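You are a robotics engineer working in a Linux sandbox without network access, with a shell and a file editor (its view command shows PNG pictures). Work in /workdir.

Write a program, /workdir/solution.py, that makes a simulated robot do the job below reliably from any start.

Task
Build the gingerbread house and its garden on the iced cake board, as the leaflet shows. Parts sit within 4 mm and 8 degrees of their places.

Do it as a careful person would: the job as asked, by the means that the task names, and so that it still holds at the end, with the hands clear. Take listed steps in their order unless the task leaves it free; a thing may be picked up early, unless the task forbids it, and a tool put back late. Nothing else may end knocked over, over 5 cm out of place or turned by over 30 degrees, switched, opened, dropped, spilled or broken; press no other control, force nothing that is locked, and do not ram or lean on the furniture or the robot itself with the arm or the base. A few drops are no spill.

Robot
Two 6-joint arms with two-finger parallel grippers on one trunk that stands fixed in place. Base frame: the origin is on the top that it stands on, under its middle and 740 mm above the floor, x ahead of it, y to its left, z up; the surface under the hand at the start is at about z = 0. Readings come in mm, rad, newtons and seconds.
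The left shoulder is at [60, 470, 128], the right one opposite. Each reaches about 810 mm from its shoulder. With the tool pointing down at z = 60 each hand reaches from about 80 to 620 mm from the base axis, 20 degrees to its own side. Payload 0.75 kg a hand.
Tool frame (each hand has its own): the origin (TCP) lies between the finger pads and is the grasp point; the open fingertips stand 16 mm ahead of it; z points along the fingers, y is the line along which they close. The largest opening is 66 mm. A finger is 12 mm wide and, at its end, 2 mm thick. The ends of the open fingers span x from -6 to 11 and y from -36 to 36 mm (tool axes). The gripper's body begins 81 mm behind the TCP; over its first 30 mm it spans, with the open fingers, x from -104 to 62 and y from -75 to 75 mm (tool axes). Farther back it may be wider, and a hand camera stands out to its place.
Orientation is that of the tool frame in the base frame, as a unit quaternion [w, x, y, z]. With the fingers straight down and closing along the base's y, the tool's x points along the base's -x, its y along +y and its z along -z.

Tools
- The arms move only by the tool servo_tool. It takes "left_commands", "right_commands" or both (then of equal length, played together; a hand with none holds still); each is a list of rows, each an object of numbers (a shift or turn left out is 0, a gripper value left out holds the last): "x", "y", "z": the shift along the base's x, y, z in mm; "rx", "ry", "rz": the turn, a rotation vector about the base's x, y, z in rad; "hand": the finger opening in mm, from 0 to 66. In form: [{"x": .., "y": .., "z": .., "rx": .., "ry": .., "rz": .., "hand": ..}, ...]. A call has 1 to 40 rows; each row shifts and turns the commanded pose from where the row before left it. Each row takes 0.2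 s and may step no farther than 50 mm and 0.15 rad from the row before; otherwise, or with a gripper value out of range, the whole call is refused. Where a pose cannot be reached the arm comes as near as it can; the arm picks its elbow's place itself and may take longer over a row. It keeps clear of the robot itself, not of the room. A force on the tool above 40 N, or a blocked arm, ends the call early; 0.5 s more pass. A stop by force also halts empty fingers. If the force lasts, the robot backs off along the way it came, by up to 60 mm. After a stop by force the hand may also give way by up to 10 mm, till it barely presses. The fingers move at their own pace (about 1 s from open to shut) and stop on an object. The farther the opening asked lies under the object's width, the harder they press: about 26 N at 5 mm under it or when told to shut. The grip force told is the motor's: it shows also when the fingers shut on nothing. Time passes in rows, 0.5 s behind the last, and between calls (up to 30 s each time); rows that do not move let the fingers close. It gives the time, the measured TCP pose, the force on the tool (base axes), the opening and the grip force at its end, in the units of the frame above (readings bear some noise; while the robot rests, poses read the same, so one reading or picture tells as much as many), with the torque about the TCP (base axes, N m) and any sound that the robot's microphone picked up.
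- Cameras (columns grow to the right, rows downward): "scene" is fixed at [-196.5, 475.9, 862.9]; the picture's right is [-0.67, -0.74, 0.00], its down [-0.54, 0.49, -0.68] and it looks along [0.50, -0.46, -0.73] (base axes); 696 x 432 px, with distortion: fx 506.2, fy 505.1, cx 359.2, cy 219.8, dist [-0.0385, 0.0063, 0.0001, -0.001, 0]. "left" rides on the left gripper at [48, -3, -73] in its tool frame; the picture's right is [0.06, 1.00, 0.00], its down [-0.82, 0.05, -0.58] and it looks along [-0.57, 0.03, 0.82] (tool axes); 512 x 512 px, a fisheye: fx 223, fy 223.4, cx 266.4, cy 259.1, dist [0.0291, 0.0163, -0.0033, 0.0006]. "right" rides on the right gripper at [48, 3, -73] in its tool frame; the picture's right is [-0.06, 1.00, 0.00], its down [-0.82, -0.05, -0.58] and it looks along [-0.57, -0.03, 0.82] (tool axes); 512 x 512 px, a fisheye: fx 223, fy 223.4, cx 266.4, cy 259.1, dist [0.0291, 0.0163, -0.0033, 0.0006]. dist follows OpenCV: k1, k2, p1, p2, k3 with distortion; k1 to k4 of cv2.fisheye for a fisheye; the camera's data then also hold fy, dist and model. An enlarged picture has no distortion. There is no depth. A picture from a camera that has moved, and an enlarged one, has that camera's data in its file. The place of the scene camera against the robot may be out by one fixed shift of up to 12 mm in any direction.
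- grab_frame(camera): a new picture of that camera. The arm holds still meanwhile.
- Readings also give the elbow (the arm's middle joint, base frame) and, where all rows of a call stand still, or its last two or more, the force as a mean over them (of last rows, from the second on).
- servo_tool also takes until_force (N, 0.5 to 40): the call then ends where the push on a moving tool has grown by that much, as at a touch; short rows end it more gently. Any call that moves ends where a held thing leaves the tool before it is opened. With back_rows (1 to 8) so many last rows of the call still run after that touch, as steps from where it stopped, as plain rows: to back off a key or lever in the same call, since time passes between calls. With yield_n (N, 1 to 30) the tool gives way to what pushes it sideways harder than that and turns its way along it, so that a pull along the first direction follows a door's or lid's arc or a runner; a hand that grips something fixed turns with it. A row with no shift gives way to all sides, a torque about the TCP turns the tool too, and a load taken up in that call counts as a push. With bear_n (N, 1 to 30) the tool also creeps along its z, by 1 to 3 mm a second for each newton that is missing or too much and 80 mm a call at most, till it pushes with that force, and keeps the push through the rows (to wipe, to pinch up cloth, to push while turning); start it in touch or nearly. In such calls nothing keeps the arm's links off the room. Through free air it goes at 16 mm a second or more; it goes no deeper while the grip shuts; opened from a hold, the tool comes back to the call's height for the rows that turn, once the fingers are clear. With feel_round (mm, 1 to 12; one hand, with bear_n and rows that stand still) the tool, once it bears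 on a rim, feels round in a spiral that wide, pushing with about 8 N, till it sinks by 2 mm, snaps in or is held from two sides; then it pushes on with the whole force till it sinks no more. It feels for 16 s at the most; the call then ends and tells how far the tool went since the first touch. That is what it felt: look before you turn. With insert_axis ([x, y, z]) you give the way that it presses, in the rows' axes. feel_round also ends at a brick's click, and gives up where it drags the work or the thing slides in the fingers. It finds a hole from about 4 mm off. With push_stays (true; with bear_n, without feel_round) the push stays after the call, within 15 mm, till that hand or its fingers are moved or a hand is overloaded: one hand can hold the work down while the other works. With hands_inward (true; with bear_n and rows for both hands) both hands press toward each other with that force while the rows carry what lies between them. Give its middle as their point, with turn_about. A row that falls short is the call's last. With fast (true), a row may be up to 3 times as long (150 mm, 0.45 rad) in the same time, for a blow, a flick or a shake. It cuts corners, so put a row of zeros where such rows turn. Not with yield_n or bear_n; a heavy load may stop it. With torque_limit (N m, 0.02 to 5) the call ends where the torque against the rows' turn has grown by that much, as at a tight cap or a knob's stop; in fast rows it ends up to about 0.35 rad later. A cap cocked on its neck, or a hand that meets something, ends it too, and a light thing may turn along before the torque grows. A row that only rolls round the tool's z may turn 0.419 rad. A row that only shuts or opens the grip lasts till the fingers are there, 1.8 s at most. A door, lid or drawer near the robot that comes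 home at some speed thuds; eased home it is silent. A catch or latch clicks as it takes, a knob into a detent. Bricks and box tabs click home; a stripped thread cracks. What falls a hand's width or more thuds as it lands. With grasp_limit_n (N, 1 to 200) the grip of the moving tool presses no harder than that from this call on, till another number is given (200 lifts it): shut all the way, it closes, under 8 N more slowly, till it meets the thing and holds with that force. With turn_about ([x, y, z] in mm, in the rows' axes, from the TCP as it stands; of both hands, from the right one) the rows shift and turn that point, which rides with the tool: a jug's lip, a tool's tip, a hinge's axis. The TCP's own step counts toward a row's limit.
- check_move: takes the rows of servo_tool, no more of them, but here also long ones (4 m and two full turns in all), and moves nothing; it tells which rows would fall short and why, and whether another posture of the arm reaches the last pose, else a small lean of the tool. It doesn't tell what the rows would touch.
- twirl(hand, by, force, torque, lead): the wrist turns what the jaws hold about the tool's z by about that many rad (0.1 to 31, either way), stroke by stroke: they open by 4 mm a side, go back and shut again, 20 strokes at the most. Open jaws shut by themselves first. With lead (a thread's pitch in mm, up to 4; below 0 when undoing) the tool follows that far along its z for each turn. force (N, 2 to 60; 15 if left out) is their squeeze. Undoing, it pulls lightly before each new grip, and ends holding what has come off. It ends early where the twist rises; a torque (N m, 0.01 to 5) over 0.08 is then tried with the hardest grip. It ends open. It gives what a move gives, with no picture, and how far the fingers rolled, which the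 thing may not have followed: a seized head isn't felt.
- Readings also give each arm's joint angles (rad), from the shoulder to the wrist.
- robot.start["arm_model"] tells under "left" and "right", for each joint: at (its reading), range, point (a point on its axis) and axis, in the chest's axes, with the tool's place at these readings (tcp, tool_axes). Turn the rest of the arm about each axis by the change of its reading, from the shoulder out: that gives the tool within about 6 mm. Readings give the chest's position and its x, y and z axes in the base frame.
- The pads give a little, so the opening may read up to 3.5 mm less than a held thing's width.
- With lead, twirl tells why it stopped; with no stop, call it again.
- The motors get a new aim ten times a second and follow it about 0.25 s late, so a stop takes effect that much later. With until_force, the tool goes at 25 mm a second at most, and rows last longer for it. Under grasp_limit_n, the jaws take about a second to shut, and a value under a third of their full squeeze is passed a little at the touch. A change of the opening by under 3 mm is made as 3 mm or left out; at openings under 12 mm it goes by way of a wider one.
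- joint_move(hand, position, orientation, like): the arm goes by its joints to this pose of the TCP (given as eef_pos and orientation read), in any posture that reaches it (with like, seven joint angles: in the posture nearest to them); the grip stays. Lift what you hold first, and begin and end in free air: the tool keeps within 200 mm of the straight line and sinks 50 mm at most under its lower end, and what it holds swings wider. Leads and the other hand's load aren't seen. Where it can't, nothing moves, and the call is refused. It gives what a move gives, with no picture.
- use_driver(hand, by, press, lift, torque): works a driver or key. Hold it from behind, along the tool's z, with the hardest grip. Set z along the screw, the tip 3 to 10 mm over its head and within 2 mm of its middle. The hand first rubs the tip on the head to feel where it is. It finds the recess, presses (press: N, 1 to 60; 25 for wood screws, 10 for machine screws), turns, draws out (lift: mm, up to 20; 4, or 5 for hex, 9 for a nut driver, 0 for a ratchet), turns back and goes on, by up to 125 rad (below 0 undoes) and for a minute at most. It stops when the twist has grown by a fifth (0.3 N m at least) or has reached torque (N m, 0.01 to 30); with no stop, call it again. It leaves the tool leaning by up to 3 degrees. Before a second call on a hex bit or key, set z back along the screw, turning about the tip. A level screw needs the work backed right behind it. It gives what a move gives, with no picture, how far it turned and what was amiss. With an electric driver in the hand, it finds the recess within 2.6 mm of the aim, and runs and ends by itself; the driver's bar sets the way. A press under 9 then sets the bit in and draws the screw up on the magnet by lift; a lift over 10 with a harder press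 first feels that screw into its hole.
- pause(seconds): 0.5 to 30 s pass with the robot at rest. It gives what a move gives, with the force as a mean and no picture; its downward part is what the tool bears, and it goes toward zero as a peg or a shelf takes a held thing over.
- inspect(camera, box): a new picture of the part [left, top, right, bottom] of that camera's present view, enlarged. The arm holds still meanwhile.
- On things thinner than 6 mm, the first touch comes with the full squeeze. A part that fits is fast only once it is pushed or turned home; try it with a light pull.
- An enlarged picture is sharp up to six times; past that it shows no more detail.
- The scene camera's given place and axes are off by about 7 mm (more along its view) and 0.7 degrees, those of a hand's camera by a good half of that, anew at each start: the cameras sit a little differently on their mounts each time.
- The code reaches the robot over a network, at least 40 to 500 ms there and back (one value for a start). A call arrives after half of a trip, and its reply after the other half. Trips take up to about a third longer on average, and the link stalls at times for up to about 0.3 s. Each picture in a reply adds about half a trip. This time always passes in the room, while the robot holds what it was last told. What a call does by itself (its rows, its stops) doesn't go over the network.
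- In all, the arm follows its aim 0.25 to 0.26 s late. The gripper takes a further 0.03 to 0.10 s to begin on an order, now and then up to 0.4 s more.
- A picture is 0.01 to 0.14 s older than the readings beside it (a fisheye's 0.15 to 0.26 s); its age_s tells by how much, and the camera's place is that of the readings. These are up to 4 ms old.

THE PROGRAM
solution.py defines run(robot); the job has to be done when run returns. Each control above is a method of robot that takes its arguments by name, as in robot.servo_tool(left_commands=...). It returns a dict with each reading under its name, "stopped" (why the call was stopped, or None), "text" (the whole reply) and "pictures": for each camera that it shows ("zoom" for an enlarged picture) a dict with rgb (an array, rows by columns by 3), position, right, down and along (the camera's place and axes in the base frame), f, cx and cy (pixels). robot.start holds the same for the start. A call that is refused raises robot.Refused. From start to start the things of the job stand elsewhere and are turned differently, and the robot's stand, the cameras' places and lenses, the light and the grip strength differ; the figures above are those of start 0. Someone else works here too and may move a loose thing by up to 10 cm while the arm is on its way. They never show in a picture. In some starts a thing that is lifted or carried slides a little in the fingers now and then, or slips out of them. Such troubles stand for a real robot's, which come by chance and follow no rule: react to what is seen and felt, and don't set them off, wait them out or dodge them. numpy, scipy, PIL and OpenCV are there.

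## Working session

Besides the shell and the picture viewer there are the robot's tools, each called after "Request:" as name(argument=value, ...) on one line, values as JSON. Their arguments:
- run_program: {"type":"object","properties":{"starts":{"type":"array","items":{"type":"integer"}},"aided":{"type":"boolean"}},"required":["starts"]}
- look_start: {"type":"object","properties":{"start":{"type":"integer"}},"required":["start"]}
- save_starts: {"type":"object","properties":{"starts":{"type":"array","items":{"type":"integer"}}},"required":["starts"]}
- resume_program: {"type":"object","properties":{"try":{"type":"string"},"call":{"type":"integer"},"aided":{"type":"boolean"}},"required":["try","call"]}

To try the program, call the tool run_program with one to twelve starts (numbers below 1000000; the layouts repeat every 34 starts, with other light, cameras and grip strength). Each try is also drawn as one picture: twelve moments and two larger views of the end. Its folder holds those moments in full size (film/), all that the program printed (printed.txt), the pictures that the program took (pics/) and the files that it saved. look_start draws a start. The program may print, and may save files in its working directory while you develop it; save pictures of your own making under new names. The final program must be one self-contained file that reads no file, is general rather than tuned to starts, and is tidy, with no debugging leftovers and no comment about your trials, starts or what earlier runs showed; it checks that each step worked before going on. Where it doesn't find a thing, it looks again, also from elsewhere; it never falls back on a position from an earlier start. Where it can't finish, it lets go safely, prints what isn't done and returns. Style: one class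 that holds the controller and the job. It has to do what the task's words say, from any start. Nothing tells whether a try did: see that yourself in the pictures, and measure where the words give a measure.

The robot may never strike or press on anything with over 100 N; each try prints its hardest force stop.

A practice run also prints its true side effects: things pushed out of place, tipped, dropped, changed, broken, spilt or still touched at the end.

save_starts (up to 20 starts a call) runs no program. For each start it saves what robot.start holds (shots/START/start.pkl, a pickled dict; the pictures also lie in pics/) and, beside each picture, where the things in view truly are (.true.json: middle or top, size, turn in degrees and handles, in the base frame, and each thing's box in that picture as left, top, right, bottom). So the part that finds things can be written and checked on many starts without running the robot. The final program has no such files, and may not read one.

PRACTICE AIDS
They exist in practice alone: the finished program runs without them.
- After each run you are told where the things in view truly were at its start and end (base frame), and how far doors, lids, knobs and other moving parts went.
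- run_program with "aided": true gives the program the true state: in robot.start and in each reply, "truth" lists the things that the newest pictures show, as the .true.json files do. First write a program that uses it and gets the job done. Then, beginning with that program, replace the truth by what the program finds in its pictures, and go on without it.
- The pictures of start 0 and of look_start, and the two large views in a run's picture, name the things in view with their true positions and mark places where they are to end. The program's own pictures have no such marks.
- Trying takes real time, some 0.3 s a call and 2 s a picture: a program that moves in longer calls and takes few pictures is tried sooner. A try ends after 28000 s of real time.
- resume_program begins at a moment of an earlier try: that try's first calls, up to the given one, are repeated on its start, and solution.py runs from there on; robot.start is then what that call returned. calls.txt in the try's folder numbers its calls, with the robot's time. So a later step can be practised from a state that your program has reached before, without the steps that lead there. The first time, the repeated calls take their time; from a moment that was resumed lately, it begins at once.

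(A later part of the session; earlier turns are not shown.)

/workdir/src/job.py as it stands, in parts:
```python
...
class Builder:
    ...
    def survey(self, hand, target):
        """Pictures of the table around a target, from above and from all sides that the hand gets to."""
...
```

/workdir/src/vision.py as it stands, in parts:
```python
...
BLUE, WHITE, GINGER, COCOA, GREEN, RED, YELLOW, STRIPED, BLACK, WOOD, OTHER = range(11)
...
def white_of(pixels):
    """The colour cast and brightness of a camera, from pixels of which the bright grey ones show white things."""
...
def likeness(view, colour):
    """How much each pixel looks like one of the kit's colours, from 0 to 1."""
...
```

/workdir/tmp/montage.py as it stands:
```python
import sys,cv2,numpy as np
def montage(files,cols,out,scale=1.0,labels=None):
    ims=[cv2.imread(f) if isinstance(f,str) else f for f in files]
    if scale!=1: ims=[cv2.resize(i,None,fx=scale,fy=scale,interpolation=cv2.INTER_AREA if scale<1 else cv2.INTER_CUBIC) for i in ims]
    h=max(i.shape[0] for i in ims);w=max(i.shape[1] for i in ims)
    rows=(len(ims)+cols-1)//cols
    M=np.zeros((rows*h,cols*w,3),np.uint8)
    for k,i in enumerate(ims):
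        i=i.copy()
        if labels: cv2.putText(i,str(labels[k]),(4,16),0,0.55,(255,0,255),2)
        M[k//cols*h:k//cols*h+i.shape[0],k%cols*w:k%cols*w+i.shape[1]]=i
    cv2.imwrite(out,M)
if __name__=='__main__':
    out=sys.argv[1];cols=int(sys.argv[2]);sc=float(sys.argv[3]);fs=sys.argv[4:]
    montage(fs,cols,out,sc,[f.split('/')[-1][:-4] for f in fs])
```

Request:
run_program(starts=[35,38,39,40,41,42,43,44,45,46,47,48], aided=true)

```text
start 35: the program ran to its end; ended at 75 s after 24 calls; force stops 0; side effects: none; picture: runs/013_start35/film.png
truly, at the start (base frame, mm): iced cake board middle [324.0, 8.0, 15.0], turned -86.0 degrees; doorway gable middle [429.0, 401.0, 64.0], turned -89.0 degrees; gingerbread wall middle [364.0, 400.0, 40.0], turned -89.0 degrees; gingerbread roof middle [249.0, 398.0, 22.0], turned -89.0 degrees; window gable middle [431.0, 257.0, 64.0], turned -89.0 degrees; gingerbread wall middle [366.0, 256.0, 40.0], turned -89.0 degrees; gingerbread roof middle [200.0, 256.0, 22.0], turned -167.0 degrees; split-top tree biscuit middle [360.0, -205.0, 41.0], turned -90.0 degrees; pointed tree biscuit middle [425.0, -205.0, 46.0], turned -90.0 degrees; gingerbread fence middle [285.0, -208.0, 27.0], turned -90.0 degrees; candy cane middle [360.0, -397.0, 46.0], turned -90.0 degrees; split-top tree biscuit middle [360.0, -295.0, 41.0], turned -90.0 degrees; pointed tree biscuit middle [425.0, -295.0, 46.0], turned -90.0 degrees; gingerbread fence middle [285.0, -303.0, 27.0], turned -90.0 degrees; candy cane middle [425.0, -397.0, 46.0], turned -90.0 degrees; chocolate door biscuit middle [215.0, -205.0, 32.0], turned -90.0 degrees
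truly, at the end (base frame, mm): iced cake board middle [324.0, 8.0, 15.0], turned -86.0 degrees; doorway gable middle [429.0, 401.0, 64.0], turned -89.0 degrees; gingerbread wall middle [364.0, 400.0, 40.0], turned -89.0 degrees; gingerbread roof middle [249.0, 398.0, 22.0], turned -89.0 degrees; window gable middle [431.0, 257.0, 64.0], turned -89.0 degrees; gingerbread wall middle [366.0, 256.0, 40.0], turned -89.0 degrees; gingerbread roof middle [200.0, 256.0, 22.0], turned -167.0 degrees; split-top tree biscuit middle [360.0, -205.0, 41.0], turned -90.0 degrees; pointed tree biscuit middle [425.0, -205.0, 46.0], turned -90.0 degrees; gingerbread fence middle [285.0, -208.0, 27.0], turned -90.0 degrees; candy cane middle [360.0, -397.0, 46.0], turned -90.0 degrees; split-top tree biscuit middle [360.0, -295.0, 41.0], turned -90.0 degrees; pointed tree biscuit middle [425.0, -295.0, 46.0], turned -90.0 degrees; gingerbread fence middle [285.0, -303.0, 27.0], turned -90.0 degrees; candy cane middle [425.0, -397.0, 46.0], turned -90.0 degrees; chocolate door biscuit middle [215.0, -205.0, 32.0], turned -90.0 degrees
FAILED LookupError('no free way for the left hand')
24 calls 8 pics 57 s

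start 38: the program ran to its end; ended at 302 s after 81 calls; force stops 0; side effects: none; picture: runs/013_start38/film.png
truly, at the start (base frame, mm): iced cake board middle [319.0, -1.0, 15.0], turned -89.0 degrees; doorway gable middle [437.0, 392.0, 64.0], turned -90.0 degrees; gingerbread wall middle [372.0, 392.0, 40.0], turned -90.0 degrees; gingerbread roof middle [272.0, 386.0, 22.0], turned -84.0 degrees; window gable middle [437.0, 248.0, 64.0], turned -90.0 degrees; gingerbread wall middle [372.0, 248.0, 40.0], turned -90.0 degrees; gingerbread roof middle [142.0, 213.0, 18.0], turned 8.0 degrees; split-top tree biscuit middle [360.0, -205.0, 41.0], turned -90.0 degrees; pointed tree biscuit middle [425.0, -205.0, 46.0], turned -90.0 degrees; gingerbread fence middle [285.0, -208.0, 27.0], turned -90.0 degrees; candy cane middle [360.0, -397.0, 46.0], turned -90.0 degrees; split-top tree biscuit middle [360.0, -295.0, 41.0], turned -90.0 degrees; pointed tree biscuit middle [425.0, -295.0, 46.0], turned -90.0 degrees; gingerbread fence middle [285.0, -303.0, 27.0], turned -90.0 degrees; candy cane middle [425.0, -397.0, 46.0], turned -90.0 degrees; chocolate door biscuit middle [215.0, -205.0, 32.0], turned -90.0 degrees
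truly, at the end (base frame, mm): iced cake board middle [319.0, -1.0, 15.0], turned -89.0 degrees; doorway gable middle [437.0, 392.0, 64.0], turned -90.0 degrees; gingerbread wall middle [372.0, 392.0, 40.0], turned -90.0 degrees; gingerbread roof middle [272.0, 386.0, 22.0], turned -84.0 degrees; window gable middle [437.0, 248.0, 64.0], turned -90.0 degrees; gingerbread wall middle [372.0, 248.0, 40.0], turned -90.0 degrees; gingerbread roof middle [142.0, 213.0, 18.0], turned 8.0 degrees; split-top tree biscuit middle [360.0, -205.0, 41.0], turned -90.0 degrees; pointed tree biscuit middle [425.0, -205.0, 46.0], turned -90.0 degrees; gingerbread fence middle [285.0, -208.0, 27.0], turned -90.0 degrees; candy cane middle [360.0, -397.0, 46.0], turned -90.0 degrees; split-top tree biscuit middle [360.0, -295.0, 41.0], turned -90.0 degrees; pointed tree biscuit middle [425.0, -295.0, 46.0], turned -90.0 degrees; gingerbread fence middle [285.0, -303.0, 27.0], turned -90.0 degrees; candy cane middle [425.0, -397.0, 46.0], turned -90.0 degrees; chocolate door biscuit middle [215.0, -205.0, 32.0], turned -90.0 degrees
81 calls 30 pics 179 s

start 39: the program ran to its end; ended at 277 s after 83 calls; force stops 0; side effects: none; picture: runs/013_start39/film.png
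truly, at the start (base frame, mm): iced cake board middle [310.0, 10.0, 15.0], turned -90.0 degrees; doorway gable middle [425.0, 392.0, 64.0], turned -90.0 degrees; gingerbread wall middle [360.0, 392.0, 40.0], turned -90.0 degrees; gingerbread roof middle [209.0, 358.0, 22.0], turned 144.0 degrees; window gable middle [425.0, 248.0, 64.0], turned -90.0 degrees; gingerbread wall middle [360.0, 248.0, 40.0], turned -90.0 degrees; gingerbread roof middle [123.0, 164.0, 17.0], turned -100.0 degrees; split-top tree biscuit middle [368.0, -209.0, 41.0], turned -91.0 degrees; pointed tree biscuit middle [433.0, -210.0, 46.0], turned -91.0 degrees; gingerbread fence middle [292.0, -211.0, 27.0], turned -91.0 degrees; candy cane middle [365.0, -400.0, 46.0], turned -91.0 degrees; split-top tree biscuit middle [367.0, -299.0, 41.0], turned -91.0 degrees; pointed tree biscuit middle [432.0, -300.0, 46.0], turned -91.0 degrees; gingerbread fence middle [291.0, -306.0, 27.0], turned -91.0 degrees; candy cane middle [430.0, -401.0, 46.0], turned -91.0 degrees; chocolate door biscuit middle [223.0, -207.0, 32.0], turned -91.0 degrees
truly, at the end (base frame, mm): iced cake board middle [310.0, 10.0, 15.0], turned -90.0 degrees; doorway gable middle [425.0, 392.0, 64.0], turned -90.0 degrees; gingerbread wall middle [360.0, 392.0, 40.0], turned -90.0 degrees; gingerbread roof middle [209.0, 358.0, 22.0], turned 144.0 degrees; window gable middle [425.0, 248.0, 64.0], turned -90.0 degrees; gingerbread wall middle [360.0, 248.0, 40.0], turned -90.0 degrees; gingerbread roof middle [123.0, 164.0, 17.0], turned -100.0 degrees; split-top tree biscuit middle [368.0, -209.0, 41.0], turned -91.0 degrees; pointed tree biscuit middle [433.0, -210.0, 46.0], turned -91.0 degrees; gingerbread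 fence middle [292.0, -211.0, 27.0], turned -91.0 degrees; candy cane middle [365.0, -400.0, 46.0], turned -91.0 degrees; split-top tree biscuit middle [367.0, -299.0, 41.0], turned -91.0 degrees; pointed tree biscuit middle [432.0, -300.0, 46.0], turned -91.0 degrees; gingerbread fence middle [291.0, -306.0, 27.0], turned -91.0 degrees; candy cane middle [430.0, -401.0, 46.0], turned -91.0 degrees; chocolate door biscuit middle [223.0, -207.0, 32.0], turned -91.0 degrees
83 calls 30 pics 172 s

start 40: the program ran to its end; ended at 292 s after 83 calls; force stops 0; side effects: none; picture: runs/013_start40/film.png
truly, at the start (base frame, mm): iced cake board middle [300.0, 5.0, 15.0], turned -91.0 degrees; doorway gable middle [425.0, 392.0, 64.0], turned -90.0 degrees; gingerbread wall middle [360.0, 392.0, 40.0], turned -90.0 degrees; gingerbread roof middle [229.0, 406.0, 22.0], turned -48.0 degrees; window gable middle [425.0, 248.0, 64.0], turned -90.0 degrees; gingerbread wall middle [360.0, 248.0, 40.0], turned -90.0 degrees; gingerbread roof middle [210.0, 254.0, 22.0], turned 104.0 degrees; split-top tree biscuit middle [360.0, -205.0, 41.0], turned -90.0 degrees; pointed tree biscuit middle [425.0, -205.0, 46.0], turned -90.0 degrees; gingerbread fence middle [285.0, -208.0, 27.0], turned -90.0 degrees; candy cane middle [360.0, -397.0, 46.0], turned -90.0 degrees; split-top tree biscuit middle [360.0, -295.0, 41.0], turned -90.0 degrees; pointed tree biscuit middle [425.0, -295.0, 46.0], turned -90.0 degrees; gingerbread fence middle [285.0, -303.0, 27.0], turned -90.0 degrees; candy cane middle [425.0, -397.0, 46.0], turned -90.0 degrees; chocolate door biscuit middle [215.0, -205.0, 32.0], turned -90.0 degrees
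truly, at the end (base frame, mm): iced cake board middle [300.0, 5.0, 15.0], turned -91.0 degrees; doorway gable middle [425.0, 392.0, 64.0], turned -90.0 degrees; gingerbread wall middle [360.0, 392.0, 40.0], turned -90.0 degrees; gingerbread roof middle [229.0, 406.0, 22.0], turned -48.0 degrees; window gable middle [425.0, 248.0, 64.0], turned -90.0 degrees; gingerbread wall middle [360.0, 248.0, 40.0], turned -90.0 degrees; gingerbread roof middle [210.0, 254.0, 22.0], turned 104.0 degrees; split-top tree biscuit middle [360.0, -205.0, 41.0], turned -90.0 degrees; pointed tree biscuit middle [425.0, -205.0, 46.0], turned -90.0 degrees; gingerbread fence middle [285.0, -208.0, 27.0], turned -90.0 degrees; candy cane middle [360.0, -397.0, 46.0], turned -90.0 degrees; split-top tree biscuit middle [360.0, -295.0, 41.0], turned -90.0 degrees; pointed tree biscuit middle [425.0, -295.0, 46.0], turned -90.0 degrees; gingerbread fence middle [285.0, -303.0, 27.0], turned -90.0 degrees; candy cane middle [425.0, -397.0, 46.0], turned -90.0 degrees; chocolate door biscuit middle [215.0, -205.0, 32.0], turned -90.0 degrees
83 calls 30 pics 177 s

start 41: the program ran to its end; ended at 275 s after 83 calls; force stops 0; side effects: none; picture: runs/013_start41/film.png
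truly, at the start (base frame, mm): iced cake board middle [263.0, 27.0, 15.0], turned 176.0 degrees; doorway gable middle [425.0, 392.0, 64.0], turned -90.0 degrees; gingerbread wall middle [360.0, 392.0, 40.0], turned -90.0 degrees; gingerbread roof middle [257.0, 411.0, 22.0], turned 125.0 degrees; window gable middle [425.0, 248.0, 64.0], turned -90.0 degrees; gingerbread wall middle [360.0, 248.0, 40.0], turned -90.0 degrees; gingerbread roof middle [223.0, 227.0, 22.0], turned 6.0 degrees; split-top tree biscuit middle [360.0, -205.0, 41.0], turned -90.0 degrees; pointed tree biscuit middle [425.0, -205.0, 46.0], turned -90.0 degrees; gingerbread fence middle [285.0, -208.0, 27.0], turned -90.0 degrees; candy cane middle [360.0, -397.0, 46.0], turned -90.0 degrees; split-top tree biscuit middle [360.0, -295.0, 41.0], turned -90.0 degrees; pointed tree biscuit middle [425.0, -295.0, 46.0], turned -90.0 degrees; gingerbread fence middle [285.0, -303.0, 27.0], turned -90.0 degrees; candy cane middle [425.0, -397.0, 46.0], turned -90.0 degrees; chocolate door biscuit middle [215.0, -205.0, 32.0], turned -90.0 degrees
truly, at the end (base frame, mm): iced cake board middle [263.0, 27.0, 15.0], turned 176.0 degrees; doorway gable middle [425.0, 392.0, 64.0], turned -90.0 degrees; gingerbread wall middle [360.0, 392.0, 40.0], turned -90.0 degrees; gingerbread roof middle [257.0, 411.0, 22.0], turned 125.0 degrees; window gable middle [425.0, 248.0, 64.0], turned -90.0 degrees; gingerbread wall middle [360.0, 248.0, 40.0], turned -90.0 degrees; gingerbread roof middle [223.0, 227.0, 22.0], turned 6.0 degrees; split-top tree biscuit middle [360.0, -205.0, 41.0], turned -90.0 degrees; pointed tree biscuit middle [425.0, -205.0, 46.0], turned -90.0 degrees; gingerbread fence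 middle [285.0, -208.0, 27.0], turned -90.0 degrees; candy cane middle [360.0, -397.0, 46.0], turned -90.0 degrees; split-top tree biscuit middle [360.0, -295.0, 41.0], turned -90.0 degrees; pointed tree biscuit middle [425.0, -295.0, 46.0], turned -90.0 degrees; gingerbread fence middle [285.0, -303.0, 27.0], turned -90.0 degrees; candy cane middle [425.0, -397.0, 46.0], turned -90.0 degrees; chocolate door biscuit middle [215.0, -205.0, 32.0], turned -90.0 degrees
83 calls 30 pics 172 s

start 42: the program ran to its end; ended at 309 s after 83 calls; force stops 0; side effects: none; picture: runs/013_start42/film.png
truly, at the start (base frame, mm): iced cake board middle [310.0, 10.0, 15.0], turned -90.0 degrees; doorway gable middle [427.0, 389.0, 64.0], turned -92.0 degrees; gingerbread wall middle [363.0, 391.0, 40.0], turned -92.0 degrees; gingerbread roof middle [218.0, 360.0, 22.0], turned 147.0 degrees; window gable middle [423.0, 245.0, 64.0], turned -92.0 degrees; gingerbread wall middle [358.0, 247.0, 40.0], turned -92.0 degrees; gingerbread roof middle [246.0, 211.0, 22.0], turned 2.0 degrees; split-top tree biscuit middle [360.0, -205.0, 41.0], turned -88.0 degrees; pointed tree biscuit middle [425.0, -202.0, 46.0], turned -88.0 degrees; gingerbread fence middle [285.0, -211.0, 27.0], turned -88.0 degrees; candy cane middle [367.0, -396.0, 46.0], turned -88.0 degrees; split-top tree biscuit middle [363.0, -295.0, 41.0], turned -88.0 degrees; pointed tree biscuit middle [428.0, -292.0, 46.0], turned -88.0 degrees; gingerbread fence middle [289.0, -306.0, 27.0], turned -88.0 degrees; candy cane middle [432.0, -394.0, 46.0], turned -88.0 degrees; chocolate door biscuit middle [215.0, -211.0, 32.0], turned -88.0 degrees
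truly, at the end (base frame, mm): iced cake board middle [310.0, 10.0, 15.0], turned -90.0 degrees; doorway gable middle [427.0, 389.0, 64.0], turned -92.0 degrees; gingerbread wall middle [363.0, 391.0, 40.0], turned -92.0 degrees; gingerbread roof middle [218.0, 360.0, 22.0], turned 147.0 degrees; window gable middle [423.0, 245.0, 64.0], turned -92.0 degrees; gingerbread wall middle [358.0, 247.0, 40.0], turned -92.0 degrees; gingerbread roof middle [246.0, 211.0, 22.0], turned 2.0 degrees; split-top tree biscuit middle [360.0, -205.0, 41.0], turned -88.0 degrees; pointed tree biscuit middle [425.0, -202.0, 46.0], turned -88.0 degrees; gingerbread fence middle [285.0, -211.0, 27.0], turned -88.0 degrees; candy cane middle [367.0, -396.0, 46.0], turned -88.0 degrees; split-top tree biscuit middle [363.0, -295.0, 41.0], turned -88.0 degrees; pointed tree biscuit middle [428.0, -292.0, 46.0], turned -88.0 degrees; gingerbread fence middle [289.0, -306.0, 27.0], turned -88.0 degrees; candy cane middle [432.0, -394.0, 46.0], turned -88.0 degrees; chocolate door biscuit middle [215.0, -211.0, 32.0], turned -88.0 degrees
83 calls 30 pics 182 s

start 43: the program ran to its end; ended at 286 s after 82 calls; force stops 0; side effects: none; picture: runs/013_start43/film.png
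truly, at the start (base frame, mm): iced cake board middle [320.0, 0.0, 15.0], turned -90.0 degrees; doorway gable middle [425.0, 392.0, 64.0], turned -90.0 degrees; gingerbread wall middle [360.0, 392.0, 40.0], turned -90.0 degrees; gingerbread roof middle [277.0, 366.0, 22.0], turned -13.0 degrees; window gable middle [425.0, 248.0, 64.0], turned -90.0 degrees; gingerbread wall middle [360.0, 248.0, 40.0], turned -90.0 degrees; gingerbread roof middle [129.0, 294.0, 18.0], turned -68.0 degrees; split-top tree biscuit middle [360.0, -205.0, 41.0], turned -90.0 degrees; pointed tree biscuit middle [425.0, -205.0, 46.0], turned -90.0 degrees; gingerbread fence middle [285.0, -208.0, 27.0], turned -90.0 degrees; candy cane middle [360.0, -397.0, 46.0], turned -90.0 degrees; split-top tree biscuit middle [360.0, -295.0, 41.0], turned -90.0 degrees; pointed tree biscuit middle [425.0, -295.0, 46.0], turned -90.0 degrees; gingerbread fence middle [285.0, -303.0, 27.0], turned -90.0 degrees; candy cane middle [425.0, -397.0, 46.0], turned -90.0 degrees; chocolate door biscuit middle [215.0, -205.0, 32.0], turned -90.0 degrees
truly, at the end (base frame, mm): iced cake board middle [320.0, 0.0, 15.0], turned -90.0 degrees; doorway gable middle [425.0, 392.0, 64.0], turned -90.0 degrees; gingerbread wall middle [360.0, 392.0, 40.0], turned -90.0 degrees; gingerbread roof middle [277.0, 366.0, 22.0], turned -13.0 degrees; window gable middle [425.0, 248.0, 64.0], turned -90.0 degrees; gingerbread wall middle [360.0, 248.0, 40.0], turned -90.0 degrees; gingerbread roof middle [129.0, 294.0, 18.0], turned -68.0 degrees; split-top tree biscuit middle [360.0, -205.0, 41.0], turned -90.0 degrees; pointed tree biscuit middle [425.0, -205.0, 46.0], turned -90.0 degrees; gingerbread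 fence middle [285.0, -208.0, 27.0], turned -90.0 degrees; candy cane middle [360.0, -397.0, 46.0], turned -90.0 degrees; split-top tree biscuit middle [360.0, -295.0, 41.0], turned -90.0 degrees; pointed tree biscuit middle [425.0, -295.0, 46.0], turned -90.0 degrees; gingerbread fence middle [285.0, -303.0, 27.0], turned -90.0 degrees; candy cane middle [425.0, -397.0, 46.0], turned -90.0 degrees; chocolate door biscuit middle [215.0, -205.0, 32.0], turned -90.0 degrees
82 calls 30 pics 175 s

start 44: the program ran to its end; ended at 280 s after 83 calls; force stops 0; side effects: none; picture: runs/013_start44/film.png
truly, at the start (base frame, mm): iced cake board middle [298.0, 0.0, 15.0], turned -89.0 degrees; doorway gable middle [425.0, 392.0, 64.0], turned -90.0 degrees; gingerbread wall middle [360.0, 392.0, 40.0], turned -90.0 degrees; gingerbread roof middle [245.0, 392.0, 22.0], turned -90.0 degrees; window gable middle [425.0, 248.0, 64.0], turned -90.0 degrees; gingerbread wall middle [360.0, 248.0, 40.0], turned -90.0 degrees; gingerbread roof middle [184.0, 253.0, 22.0], turned 28.0 degrees; split-top tree biscuit middle [360.0, -205.0, 41.0], turned -90.0 degrees; pointed tree biscuit middle [425.0, -205.0, 46.0], turned -90.0 degrees; gingerbread fence middle [285.0, -208.0, 27.0], turned -90.0 degrees; candy cane middle [360.0, -397.0, 46.0], turned -90.0 degrees; split-top tree biscuit middle [360.0, -295.0, 41.0], turned -90.0 degrees; pointed tree biscuit middle [425.0, -295.0, 46.0], turned -90.0 degrees; gingerbread fence middle [285.0, -303.0, 27.0], turned -90.0 degrees; candy cane middle [425.0, -397.0, 46.0], turned -90.0 degrees; chocolate door biscuit middle [215.0, -205.0, 32.0], turned -90.0 degrees
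truly, at the end (base frame, mm): iced cake board middle [298.0, 0.0, 15.0], turned -89.0 degrees; doorway gable middle [425.0, 392.0, 64.0], turned -90.0 degrees; gingerbread wall middle [360.0, 392.0, 40.0], turned -90.0 degrees; gingerbread roof middle [245.0, 392.0, 22.0], turned -90.0 degrees; window gable middle [425.0, 248.0, 64.0], turned -90.0 degrees; gingerbread wall middle [360.0, 248.0, 40.0], turned -90.0 degrees; gingerbread roof middle [184.0, 253.0, 22.0], turned 28.0 degrees; split-top tree biscuit middle [360.0, -205.0, 41.0], turned -90.0 degrees; pointed tree biscuit middle [425.0, -205.0, 46.0], turned -90.0 degrees; gingerbread fence middle [285.0, -208.0, 27.0], turned -90.0 degrees; candy cane middle [360.0, -397.0, 46.0], turned -90.0 degrees; split-top tree biscuit middle [360.0, -295.0, 41.0], turned -90.0 degrees; pointed tree biscuit middle [425.0, -295.0, 46.0], turned -90.0 degrees; gingerbread fence middle [285.0, -303.0, 27.0], turned -90.0 degrees; candy cane middle [425.0, -397.0, 46.0], turned -90.0 degrees; chocolate door biscuit middle [215.0, -205.0, 32.0], turned -90.0 degrees
83 calls 30 pics 167 s

start 45: the program ran to its end; ended at 267 s after 80 calls; force stops 0; side effects: none; picture: runs/013_start45/film.png
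truly, at the start (base frame, mm): iced cake board middle [299.0, 18.0, 15.0], turned -88.0 degrees; doorway gable middle [425.0, 392.0, 64.0], turned -90.0 degrees; gingerbread wall middle [360.0, 392.0, 40.0], turned -90.0 degrees; gingerbread roof middle [300.0, 405.0, 22.0], turned 92.0 degrees; window gable middle [425.0, 248.0, 64.0], turned -90.0 degrees; gingerbread wall middle [360.0, 248.0, 40.0], turned -90.0 degrees; gingerbread roof middle [161.0, 328.0, 21.0], turned -152.0 degrees; split-top tree biscuit middle [356.0, -198.0, 41.0], turned -89.0 degrees; pointed tree biscuit middle [421.0, -197.0, 46.0], turned -89.0 degrees; gingerbread fence middle [281.0, -203.0, 27.0], turned -89.0 degrees; candy cane middle [360.0, -390.0, 46.0], turned -89.0 degrees; split-top tree biscuit middle [358.0, -288.0, 41.0], turned -89.0 degrees; pointed tree biscuit middle [423.0, -287.0, 46.0], turned -89.0 degrees; gingerbread fence middle [283.0, -297.0, 27.0], turned -89.0 degrees; candy cane middle [425.0, -388.0, 46.0], turned -89.0 degrees; chocolate door biscuit middle [211.0, -201.0, 32.0], turned -89.0 degrees
truly, at the end (base frame, mm): iced cake board middle [299.0, 18.0, 15.0], turned -88.0 degrees; doorway gable middle [425.0, 392.0, 64.0], turned -90.0 degrees; gingerbread wall middle [360.0, 392.0, 40.0], turned -90.0 degrees; gingerbread roof middle [300.0, 405.0, 22.0], turned 92.0 degrees; window gable middle [425.0, 248.0, 64.0], turned -90.0 degrees; gingerbread wall middle [360.0, 248.0, 40.0], turned -90.0 degrees; gingerbread roof middle [161.0, 328.0, 21.0], turned -152.0 degrees; split-top tree biscuit middle [356.0, -198.0, 41.0], turned -89.0 degrees; pointed tree biscuit middle [421.0, -197.0, 46.0], turned -89.0 degrees; gingerbread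 fence middle [281.0, -203.0, 27.0], turned -89.0 degrees; candy cane middle [360.0, -390.0, 46.0], turned -89.0 degrees; split-top tree biscuit middle [358.0, -288.0, 41.0], turned -89.0 degrees; pointed tree biscuit middle [423.0, -287.0, 46.0], turned -89.0 degrees; gingerbread fence middle [283.0, -297.0, 27.0], turned -89.0 degrees; candy cane middle [425.0, -388.0, 46.0], turned -89.0 degrees; chocolate door biscuit middle [211.0, -201.0, 32.0], turned -89.0 degrees
80 calls 30 pics 168 s

start 46: the program ran to its end; ended at 265 s after 81 calls; force stops 0; side effects: none; picture: runs/013_start46/film.png
truly, at the start (base frame, mm): iced cake board middle [310.0, -36.0, 15.0], turned -92.0 degrees; doorway gable middle [429.0, 350.0, 64.0], turned -88.0 degrees; gingerbread wall middle [364.0, 348.0, 40.0], turned -88.0 degrees; gingerbread roof middle [202.0, 353.0, 22.0], turned 28.0 degrees; window gable middle [435.0, 206.0, 64.0], turned -88.0 degrees; gingerbread wall middle [370.0, 204.0, 40.0], turned -88.0 degrees; gingerbread roof middle [175.0, 197.0, 22.0], turned 149.0 degrees; split-top tree biscuit middle [360.0, -255.0, 41.0], turned -90.0 degrees; pointed tree biscuit middle [425.0, -255.0, 46.0], turned -90.0 degrees; gingerbread fence middle [285.0, -258.0, 27.0], turned -90.0 degrees; candy cane middle [360.0, -447.0, 46.0], turned -90.0 degrees; split-top tree biscuit middle [360.0, -345.0, 41.0], turned -90.0 degrees; pointed tree biscuit middle [425.0, -345.0, 46.0], turned -90.0 degrees; gingerbread fence middle [285.0, -353.0, 27.0], turned -90.0 degrees; candy cane middle [425.0, -447.0, 46.0], turned -90.0 degrees; chocolate door biscuit middle [215.0, -255.0, 32.0], turned -90.0 degrees
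truly, at the end (base frame, mm): iced cake board middle [310.0, -36.0, 15.0], turned -92.0 degrees; doorway gable middle [429.0, 350.0, 64.0], turned -88.0 degrees; gingerbread wall middle [364.0, 348.0, 40.0], turned -88.0 degrees; gingerbread roof middle [202.0, 353.0, 22.0], turned 28.0 degrees; window gable middle [435.0, 206.0, 64.0], turned -88.0 degrees; gingerbread wall middle [370.0, 204.0, 40.0], turned -88.0 degrees; gingerbread roof middle [175.0, 197.0, 22.0], turned 149.0 degrees; split-top tree biscuit middle [360.0, -255.0, 41.0], turned -90.0 degrees; pointed tree biscuit middle [425.0, -255.0, 46.0], turned -90.0 degrees; gingerbread fence middle [285.0, -258.0, 27.0], turned -90.0 degrees; candy cane middle [360.0, -447.0, 46.0], turned -90.0 degrees; split-top tree biscuit middle [360.0, -345.0, 41.0], turned -90.0 degrees; pointed tree biscuit middle [425.0, -345.0, 46.0], turned -90.0 degrees; gingerbread fence middle [285.0, -353.0, 27.0], turned -90.0 degrees; candy cane middle [425.0, -447.0, 46.0], turned -90.0 degrees; chocolate door biscuit middle [215.0, -255.0, 32.0], turned -90.0 degrees
81 calls 30 pics 161 s

start 47: the program ran to its end; ended at 247 s after 80 calls; force stops 0; side effects: none; picture: runs/013_start47/film.png
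truly, at the start (base frame, mm): iced cake board middle [263.0, 6.0, 15.0], turned -167.0 degrees; doorway gable middle [425.0, 411.0, 64.0], turned -90.0 degrees; gingerbread wall middle [360.0, 411.0, 40.0], turned -90.0 degrees; gingerbread roof middle [245.0, 411.0, 22.0], turned -90.0 degrees; window gable middle [425.0, 267.0, 64.0], turned -90.0 degrees; gingerbread wall middle [360.0, 267.0, 40.0], turned -90.0 degrees; gingerbread roof middle [207.0, 258.0, 22.0], turned 104.0 degrees; split-top tree biscuit middle [360.0, -205.0, 41.0], turned -90.0 degrees; pointed tree biscuit middle [425.0, -205.0, 46.0], turned -90.0 degrees; gingerbread fence middle [285.0, -208.0, 27.0], turned -90.0 degrees; candy cane middle [360.0, -397.0, 46.0], turned -90.0 degrees; split-top tree biscuit middle [360.0, -295.0, 41.0], turned -90.0 degrees; pointed tree biscuit middle [425.0, -295.0, 46.0], turned -90.0 degrees; gingerbread fence middle [285.0, -303.0, 27.0], turned -90.0 degrees; candy cane middle [425.0, -397.0, 46.0], turned -90.0 degrees; chocolate door biscuit middle [215.0, -205.0, 32.0], turned -90.0 degrees
truly, at the end (base frame, mm): iced cake board middle [263.0, 6.0, 15.0], turned -167.0 degrees; doorway gable middle [425.0, 411.0, 64.0], turned -90.0 degrees; gingerbread wall middle [360.0, 411.0, 40.0], turned -90.0 degrees; gingerbread roof middle [245.0, 411.0, 22.0], turned -90.0 degrees; window gable middle [425.0, 267.0, 64.0], turned -90.0 degrees; gingerbread wall middle [360.0, 267.0, 40.0], turned -90.0 degrees; gingerbread roof middle [207.0, 258.0, 22.0], turned 104.0 degrees; split-top tree biscuit middle [360.0, -205.0, 41.0], turned -90.0 degrees; pointed tree biscuit middle [425.0, -205.0, 46.0], turned -90.0 degrees; gingerbread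 fence middle [285.0, -208.0, 27.0], turned -90.0 degrees; candy cane middle [360.0, -397.0, 46.0], turned -90.0 degrees; split-top tree biscuit middle [360.0, -295.0, 41.0], turned -90.0 degrees; pointed tree biscuit middle [425.0, -295.0, 46.0], turned -90.0 degrees; gingerbread fence middle [285.0, -303.0, 27.0], turned -90.0 degrees; candy cane middle [425.0, -397.0, 46.0], turned -90.0 degrees; chocolate door biscuit middle [215.0, -205.0, 32.0], turned -90.0 degrees
80 calls 30 pics 157 s

start 48: the program ran to its end; ended at 276 s after 82 calls; force stops 0; side effects: none; picture: runs/013_start48/film.png
truly, at the start (base frame, mm): iced cake board middle [300.0, 4.0, 15.0], turned -92.0 degrees; doorway gable middle [425.0, 392.0, 64.0], turned -90.0 degrees; gingerbread wall middle [360.0, 392.0, 40.0], turned -90.0 degrees; gingerbread roof middle [271.0, 404.0, 22.0], turned 25.0 degrees; window gable middle [425.0, 248.0, 64.0], turned -90.0 degrees; gingerbread wall middle [360.0, 248.0, 40.0], turned -90.0 degrees; gingerbread roof middle [267.0, 247.0, 22.0], turned 40.0 degrees; split-top tree biscuit middle [360.0, -205.0, 41.0], turned -90.0 degrees; pointed tree biscuit middle [425.0, -205.0, 46.0], turned -90.0 degrees; gingerbread fence middle [285.0, -208.0, 27.0], turned -90.0 degrees; candy cane middle [360.0, -397.0, 46.0], turned -90.0 degrees; split-top tree biscuit middle [360.0, -295.0, 41.0], turned -90.0 degrees; pointed tree biscuit middle [425.0, -295.0, 46.0], turned -90.0 degrees; gingerbread fence middle [285.0, -303.0, 27.0], turned -90.0 degrees; candy cane middle [425.0, -397.0, 46.0], turned -90.0 degrees; chocolate door biscuit middle [215.0, -205.0, 32.0], turned -90.0 degrees
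truly, at the end (base frame, mm): iced cake board middle [300.0, 4.0, 15.0], turned -92.0 degrees; doorway gable middle [425.0, 392.0, 64.0], turned -90.0 degrees; gingerbread wall middle [360.0, 392.0, 40.0], turned -90.0 degrees; gingerbread roof middle [271.0, 404.0, 22.0], turned 25.0 degrees; window gable middle [425.0, 248.0, 64.0], turned -90.0 degrees; gingerbread wall middle [360.0, 248.0, 40.0], turned -90.0 degrees; gingerbread roof middle [267.0, 247.0, 22.0], turned 40.0 degrees; split-top tree biscuit middle [360.0, -205.0, 41.0], turned -90.0 degrees; pointed tree biscuit middle [425.0, -205.0, 46.0], turned -90.0 degrees; gingerbread fence middle [285.0, -208.0, 27.0], turned -90.0 degrees; candy cane middle [360.0, -397.0, 46.0], turned -90.0 degrees; split-top tree biscuit middle [360.0, -295.0, 41.0], turned -90.0 degrees; pointed tree biscuit middle [425.0, -295.0, 46.0], turned -90.0 degrees; gingerbread fence middle [285.0, -303.0, 27.0], turned -90.0 degrees; candy cane middle [425.0, -397.0, 46.0], turned -90.0 degrees; chocolate door biscuit middle [215.0, -205.0, 32.0], turned -90.0 degrees
82 calls 30 pics 171 s
```

```bash
cd /workdir; ls -d runs/013*; tail -qn1 runs/013*/printed.txt
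```

```text
runs/013_start35
runs/013_start38
runs/013_start39
runs/013_start40
runs/013_start41
runs/013_start42
runs/013_start43
runs/013_start44
runs/013_start45
runs/013_start46
runs/013_start47
runs/013_start48
24 calls 8 pics 57 s
81 calls 30 pics 179 s
83 calls 30 pics 172 s
83 calls 30 pics 177 s
83 calls 30 pics 172 s
83 calls 30 pics 182 s
82 calls 30 pics 175 s
83 calls 30 pics 167 s
80 calls 30 pics 168 s
81 calls 30 pics 161 s
80 calls 30 pics 157 s
82 calls 30 pics 171 s
```

```bash
cd /workdir; tail -22 runs/013_start35/log.txt | cut -c1-160; cat > dev/sv.py <<'E'
from dv import *
from kit import *
RUNS=[38,39,40,41,42,43,44,45,46,47,48]
def load(s): return pickle.load(open(f'/workdir/runs/013_start{s}/survey.pkl','rb'))
def view(d,tint=None):
    tint=tint if tint is not None else d['tint'] if d['tint'] is not None else white_of(d['raw'])
    return Record(**{k:v for k,v in d.items()},rgb=d['raw'].astype(np.float32)/np.float32(tint),masks={})
E
cd dev; python3 - <<'E'
from sv import *
D=load(38); montage([d['raw'][:,:,::-1] for h in ('left','right') for d in D[h]],4,'/workdir/tmp/m.jpg',0.8)
E
```

```text
[13 24s]   see l board q0.92 ['451/458 0.30'] moved [-0.7  0.9  0. ] [ 0.  -0.   0.5]
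[13 24s] way left 1 [ 34. -25. 131.  52.  51.  27.]
[15 29s]   see l board q0.89 ['379/397 0.30'] moved [-0.   0.1  0. ] [ 0. -0.  0.]
[15 30s] way left 2 [  68.    9.  102.  -23.   42. -106.]
[18 36s]   see l board q0.92 ['558/601 0.29'] moved [ 0. -0. -0.] [-0.  0.  0.]
[20 38s]   see l finger q0.55 ['88/118 0.06'] moved [-0.   0.   0.1] [ 0.  -0.  -0.1]
[20 39s]   see l finger q0.43 ['44/106 0.03'] moved [ 0. -0.  0.] [ 0. -0.  0.]
[21 41s] way left 3 [ 13.   4. 111.  68.  78.  65.]
[24 50s]   see l board q0.86 ['311/333 0.33'] moved [-0.3  0.5  0. ] [-0.   0.   0.1]
Traceback (most recent call last):
  File "solution.py", line 1507, in run
    aided_setup(b); out['first']=allv[:]; out['truth']=robot.start['truth']; out['board']=b.board.T
    ~~~~~~~~~~~^^^
  File "solution.py", line 1497, in aided_setup
    for h in b.hands.values(): b.calibrate(h)
                               ~~~~~~~~~~~^^^
  File "solution.py", line 1277, in calibrate
    self.travel(hand, q)
    ~~~~~~~~~~~^^^^^^^^^
  File "solution.py", line 1160, in travel
    raise LookupError('no free way for the %s hand' % hand.name)
LookupError: no free way for the left hand
```

View /workdir/tmp/m.jpg

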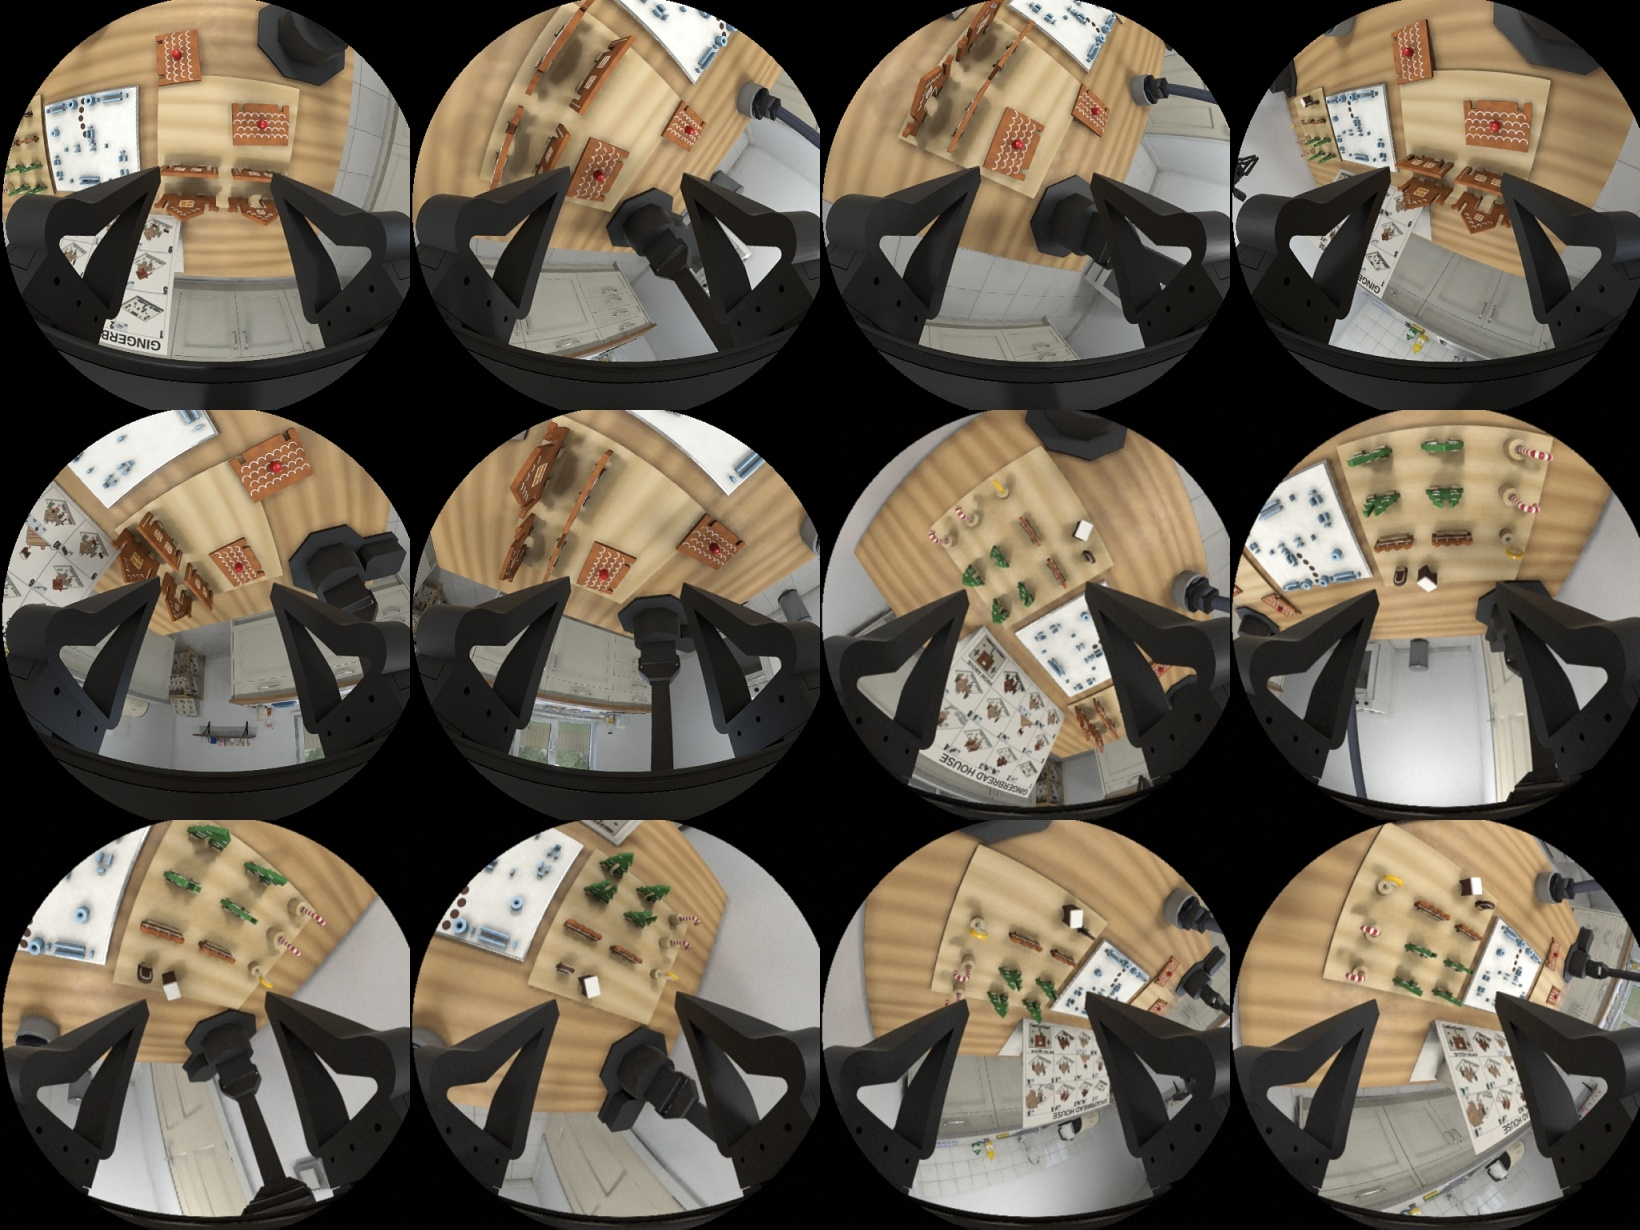

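```bash
cd /workdir/dev; cat > masks.py <<'E'
from sv import *
def lab(v):
    im=np.zeros(v.rgb.shape,np.float32)
    for c,col in ((GINGER,(0,128,255)),(GREEN,(0,255,0)),(COCOA,(160,0,160)),(RED,(0,0,255)),(YELLOW,(0,255,255)),(BLUE,(255,100,0))):
        im+=likeness(v,c)[...,None]*col
    return im.clip(0,255).astype(np.uint8)
h=sys.argv[1]; k=int(sys.argv[2]); ims=[]
for s in RUNS[:12]:
    v=view(load(s)[h][k]); ims+=[v.raw[:280,60:460,::-1],lab(v)[:280,60:460]]
montage(ims,4,'/workdir/tmp/m.jpg',1.0)
E
python3 masks.py right 1
```

```text
(no output)
```

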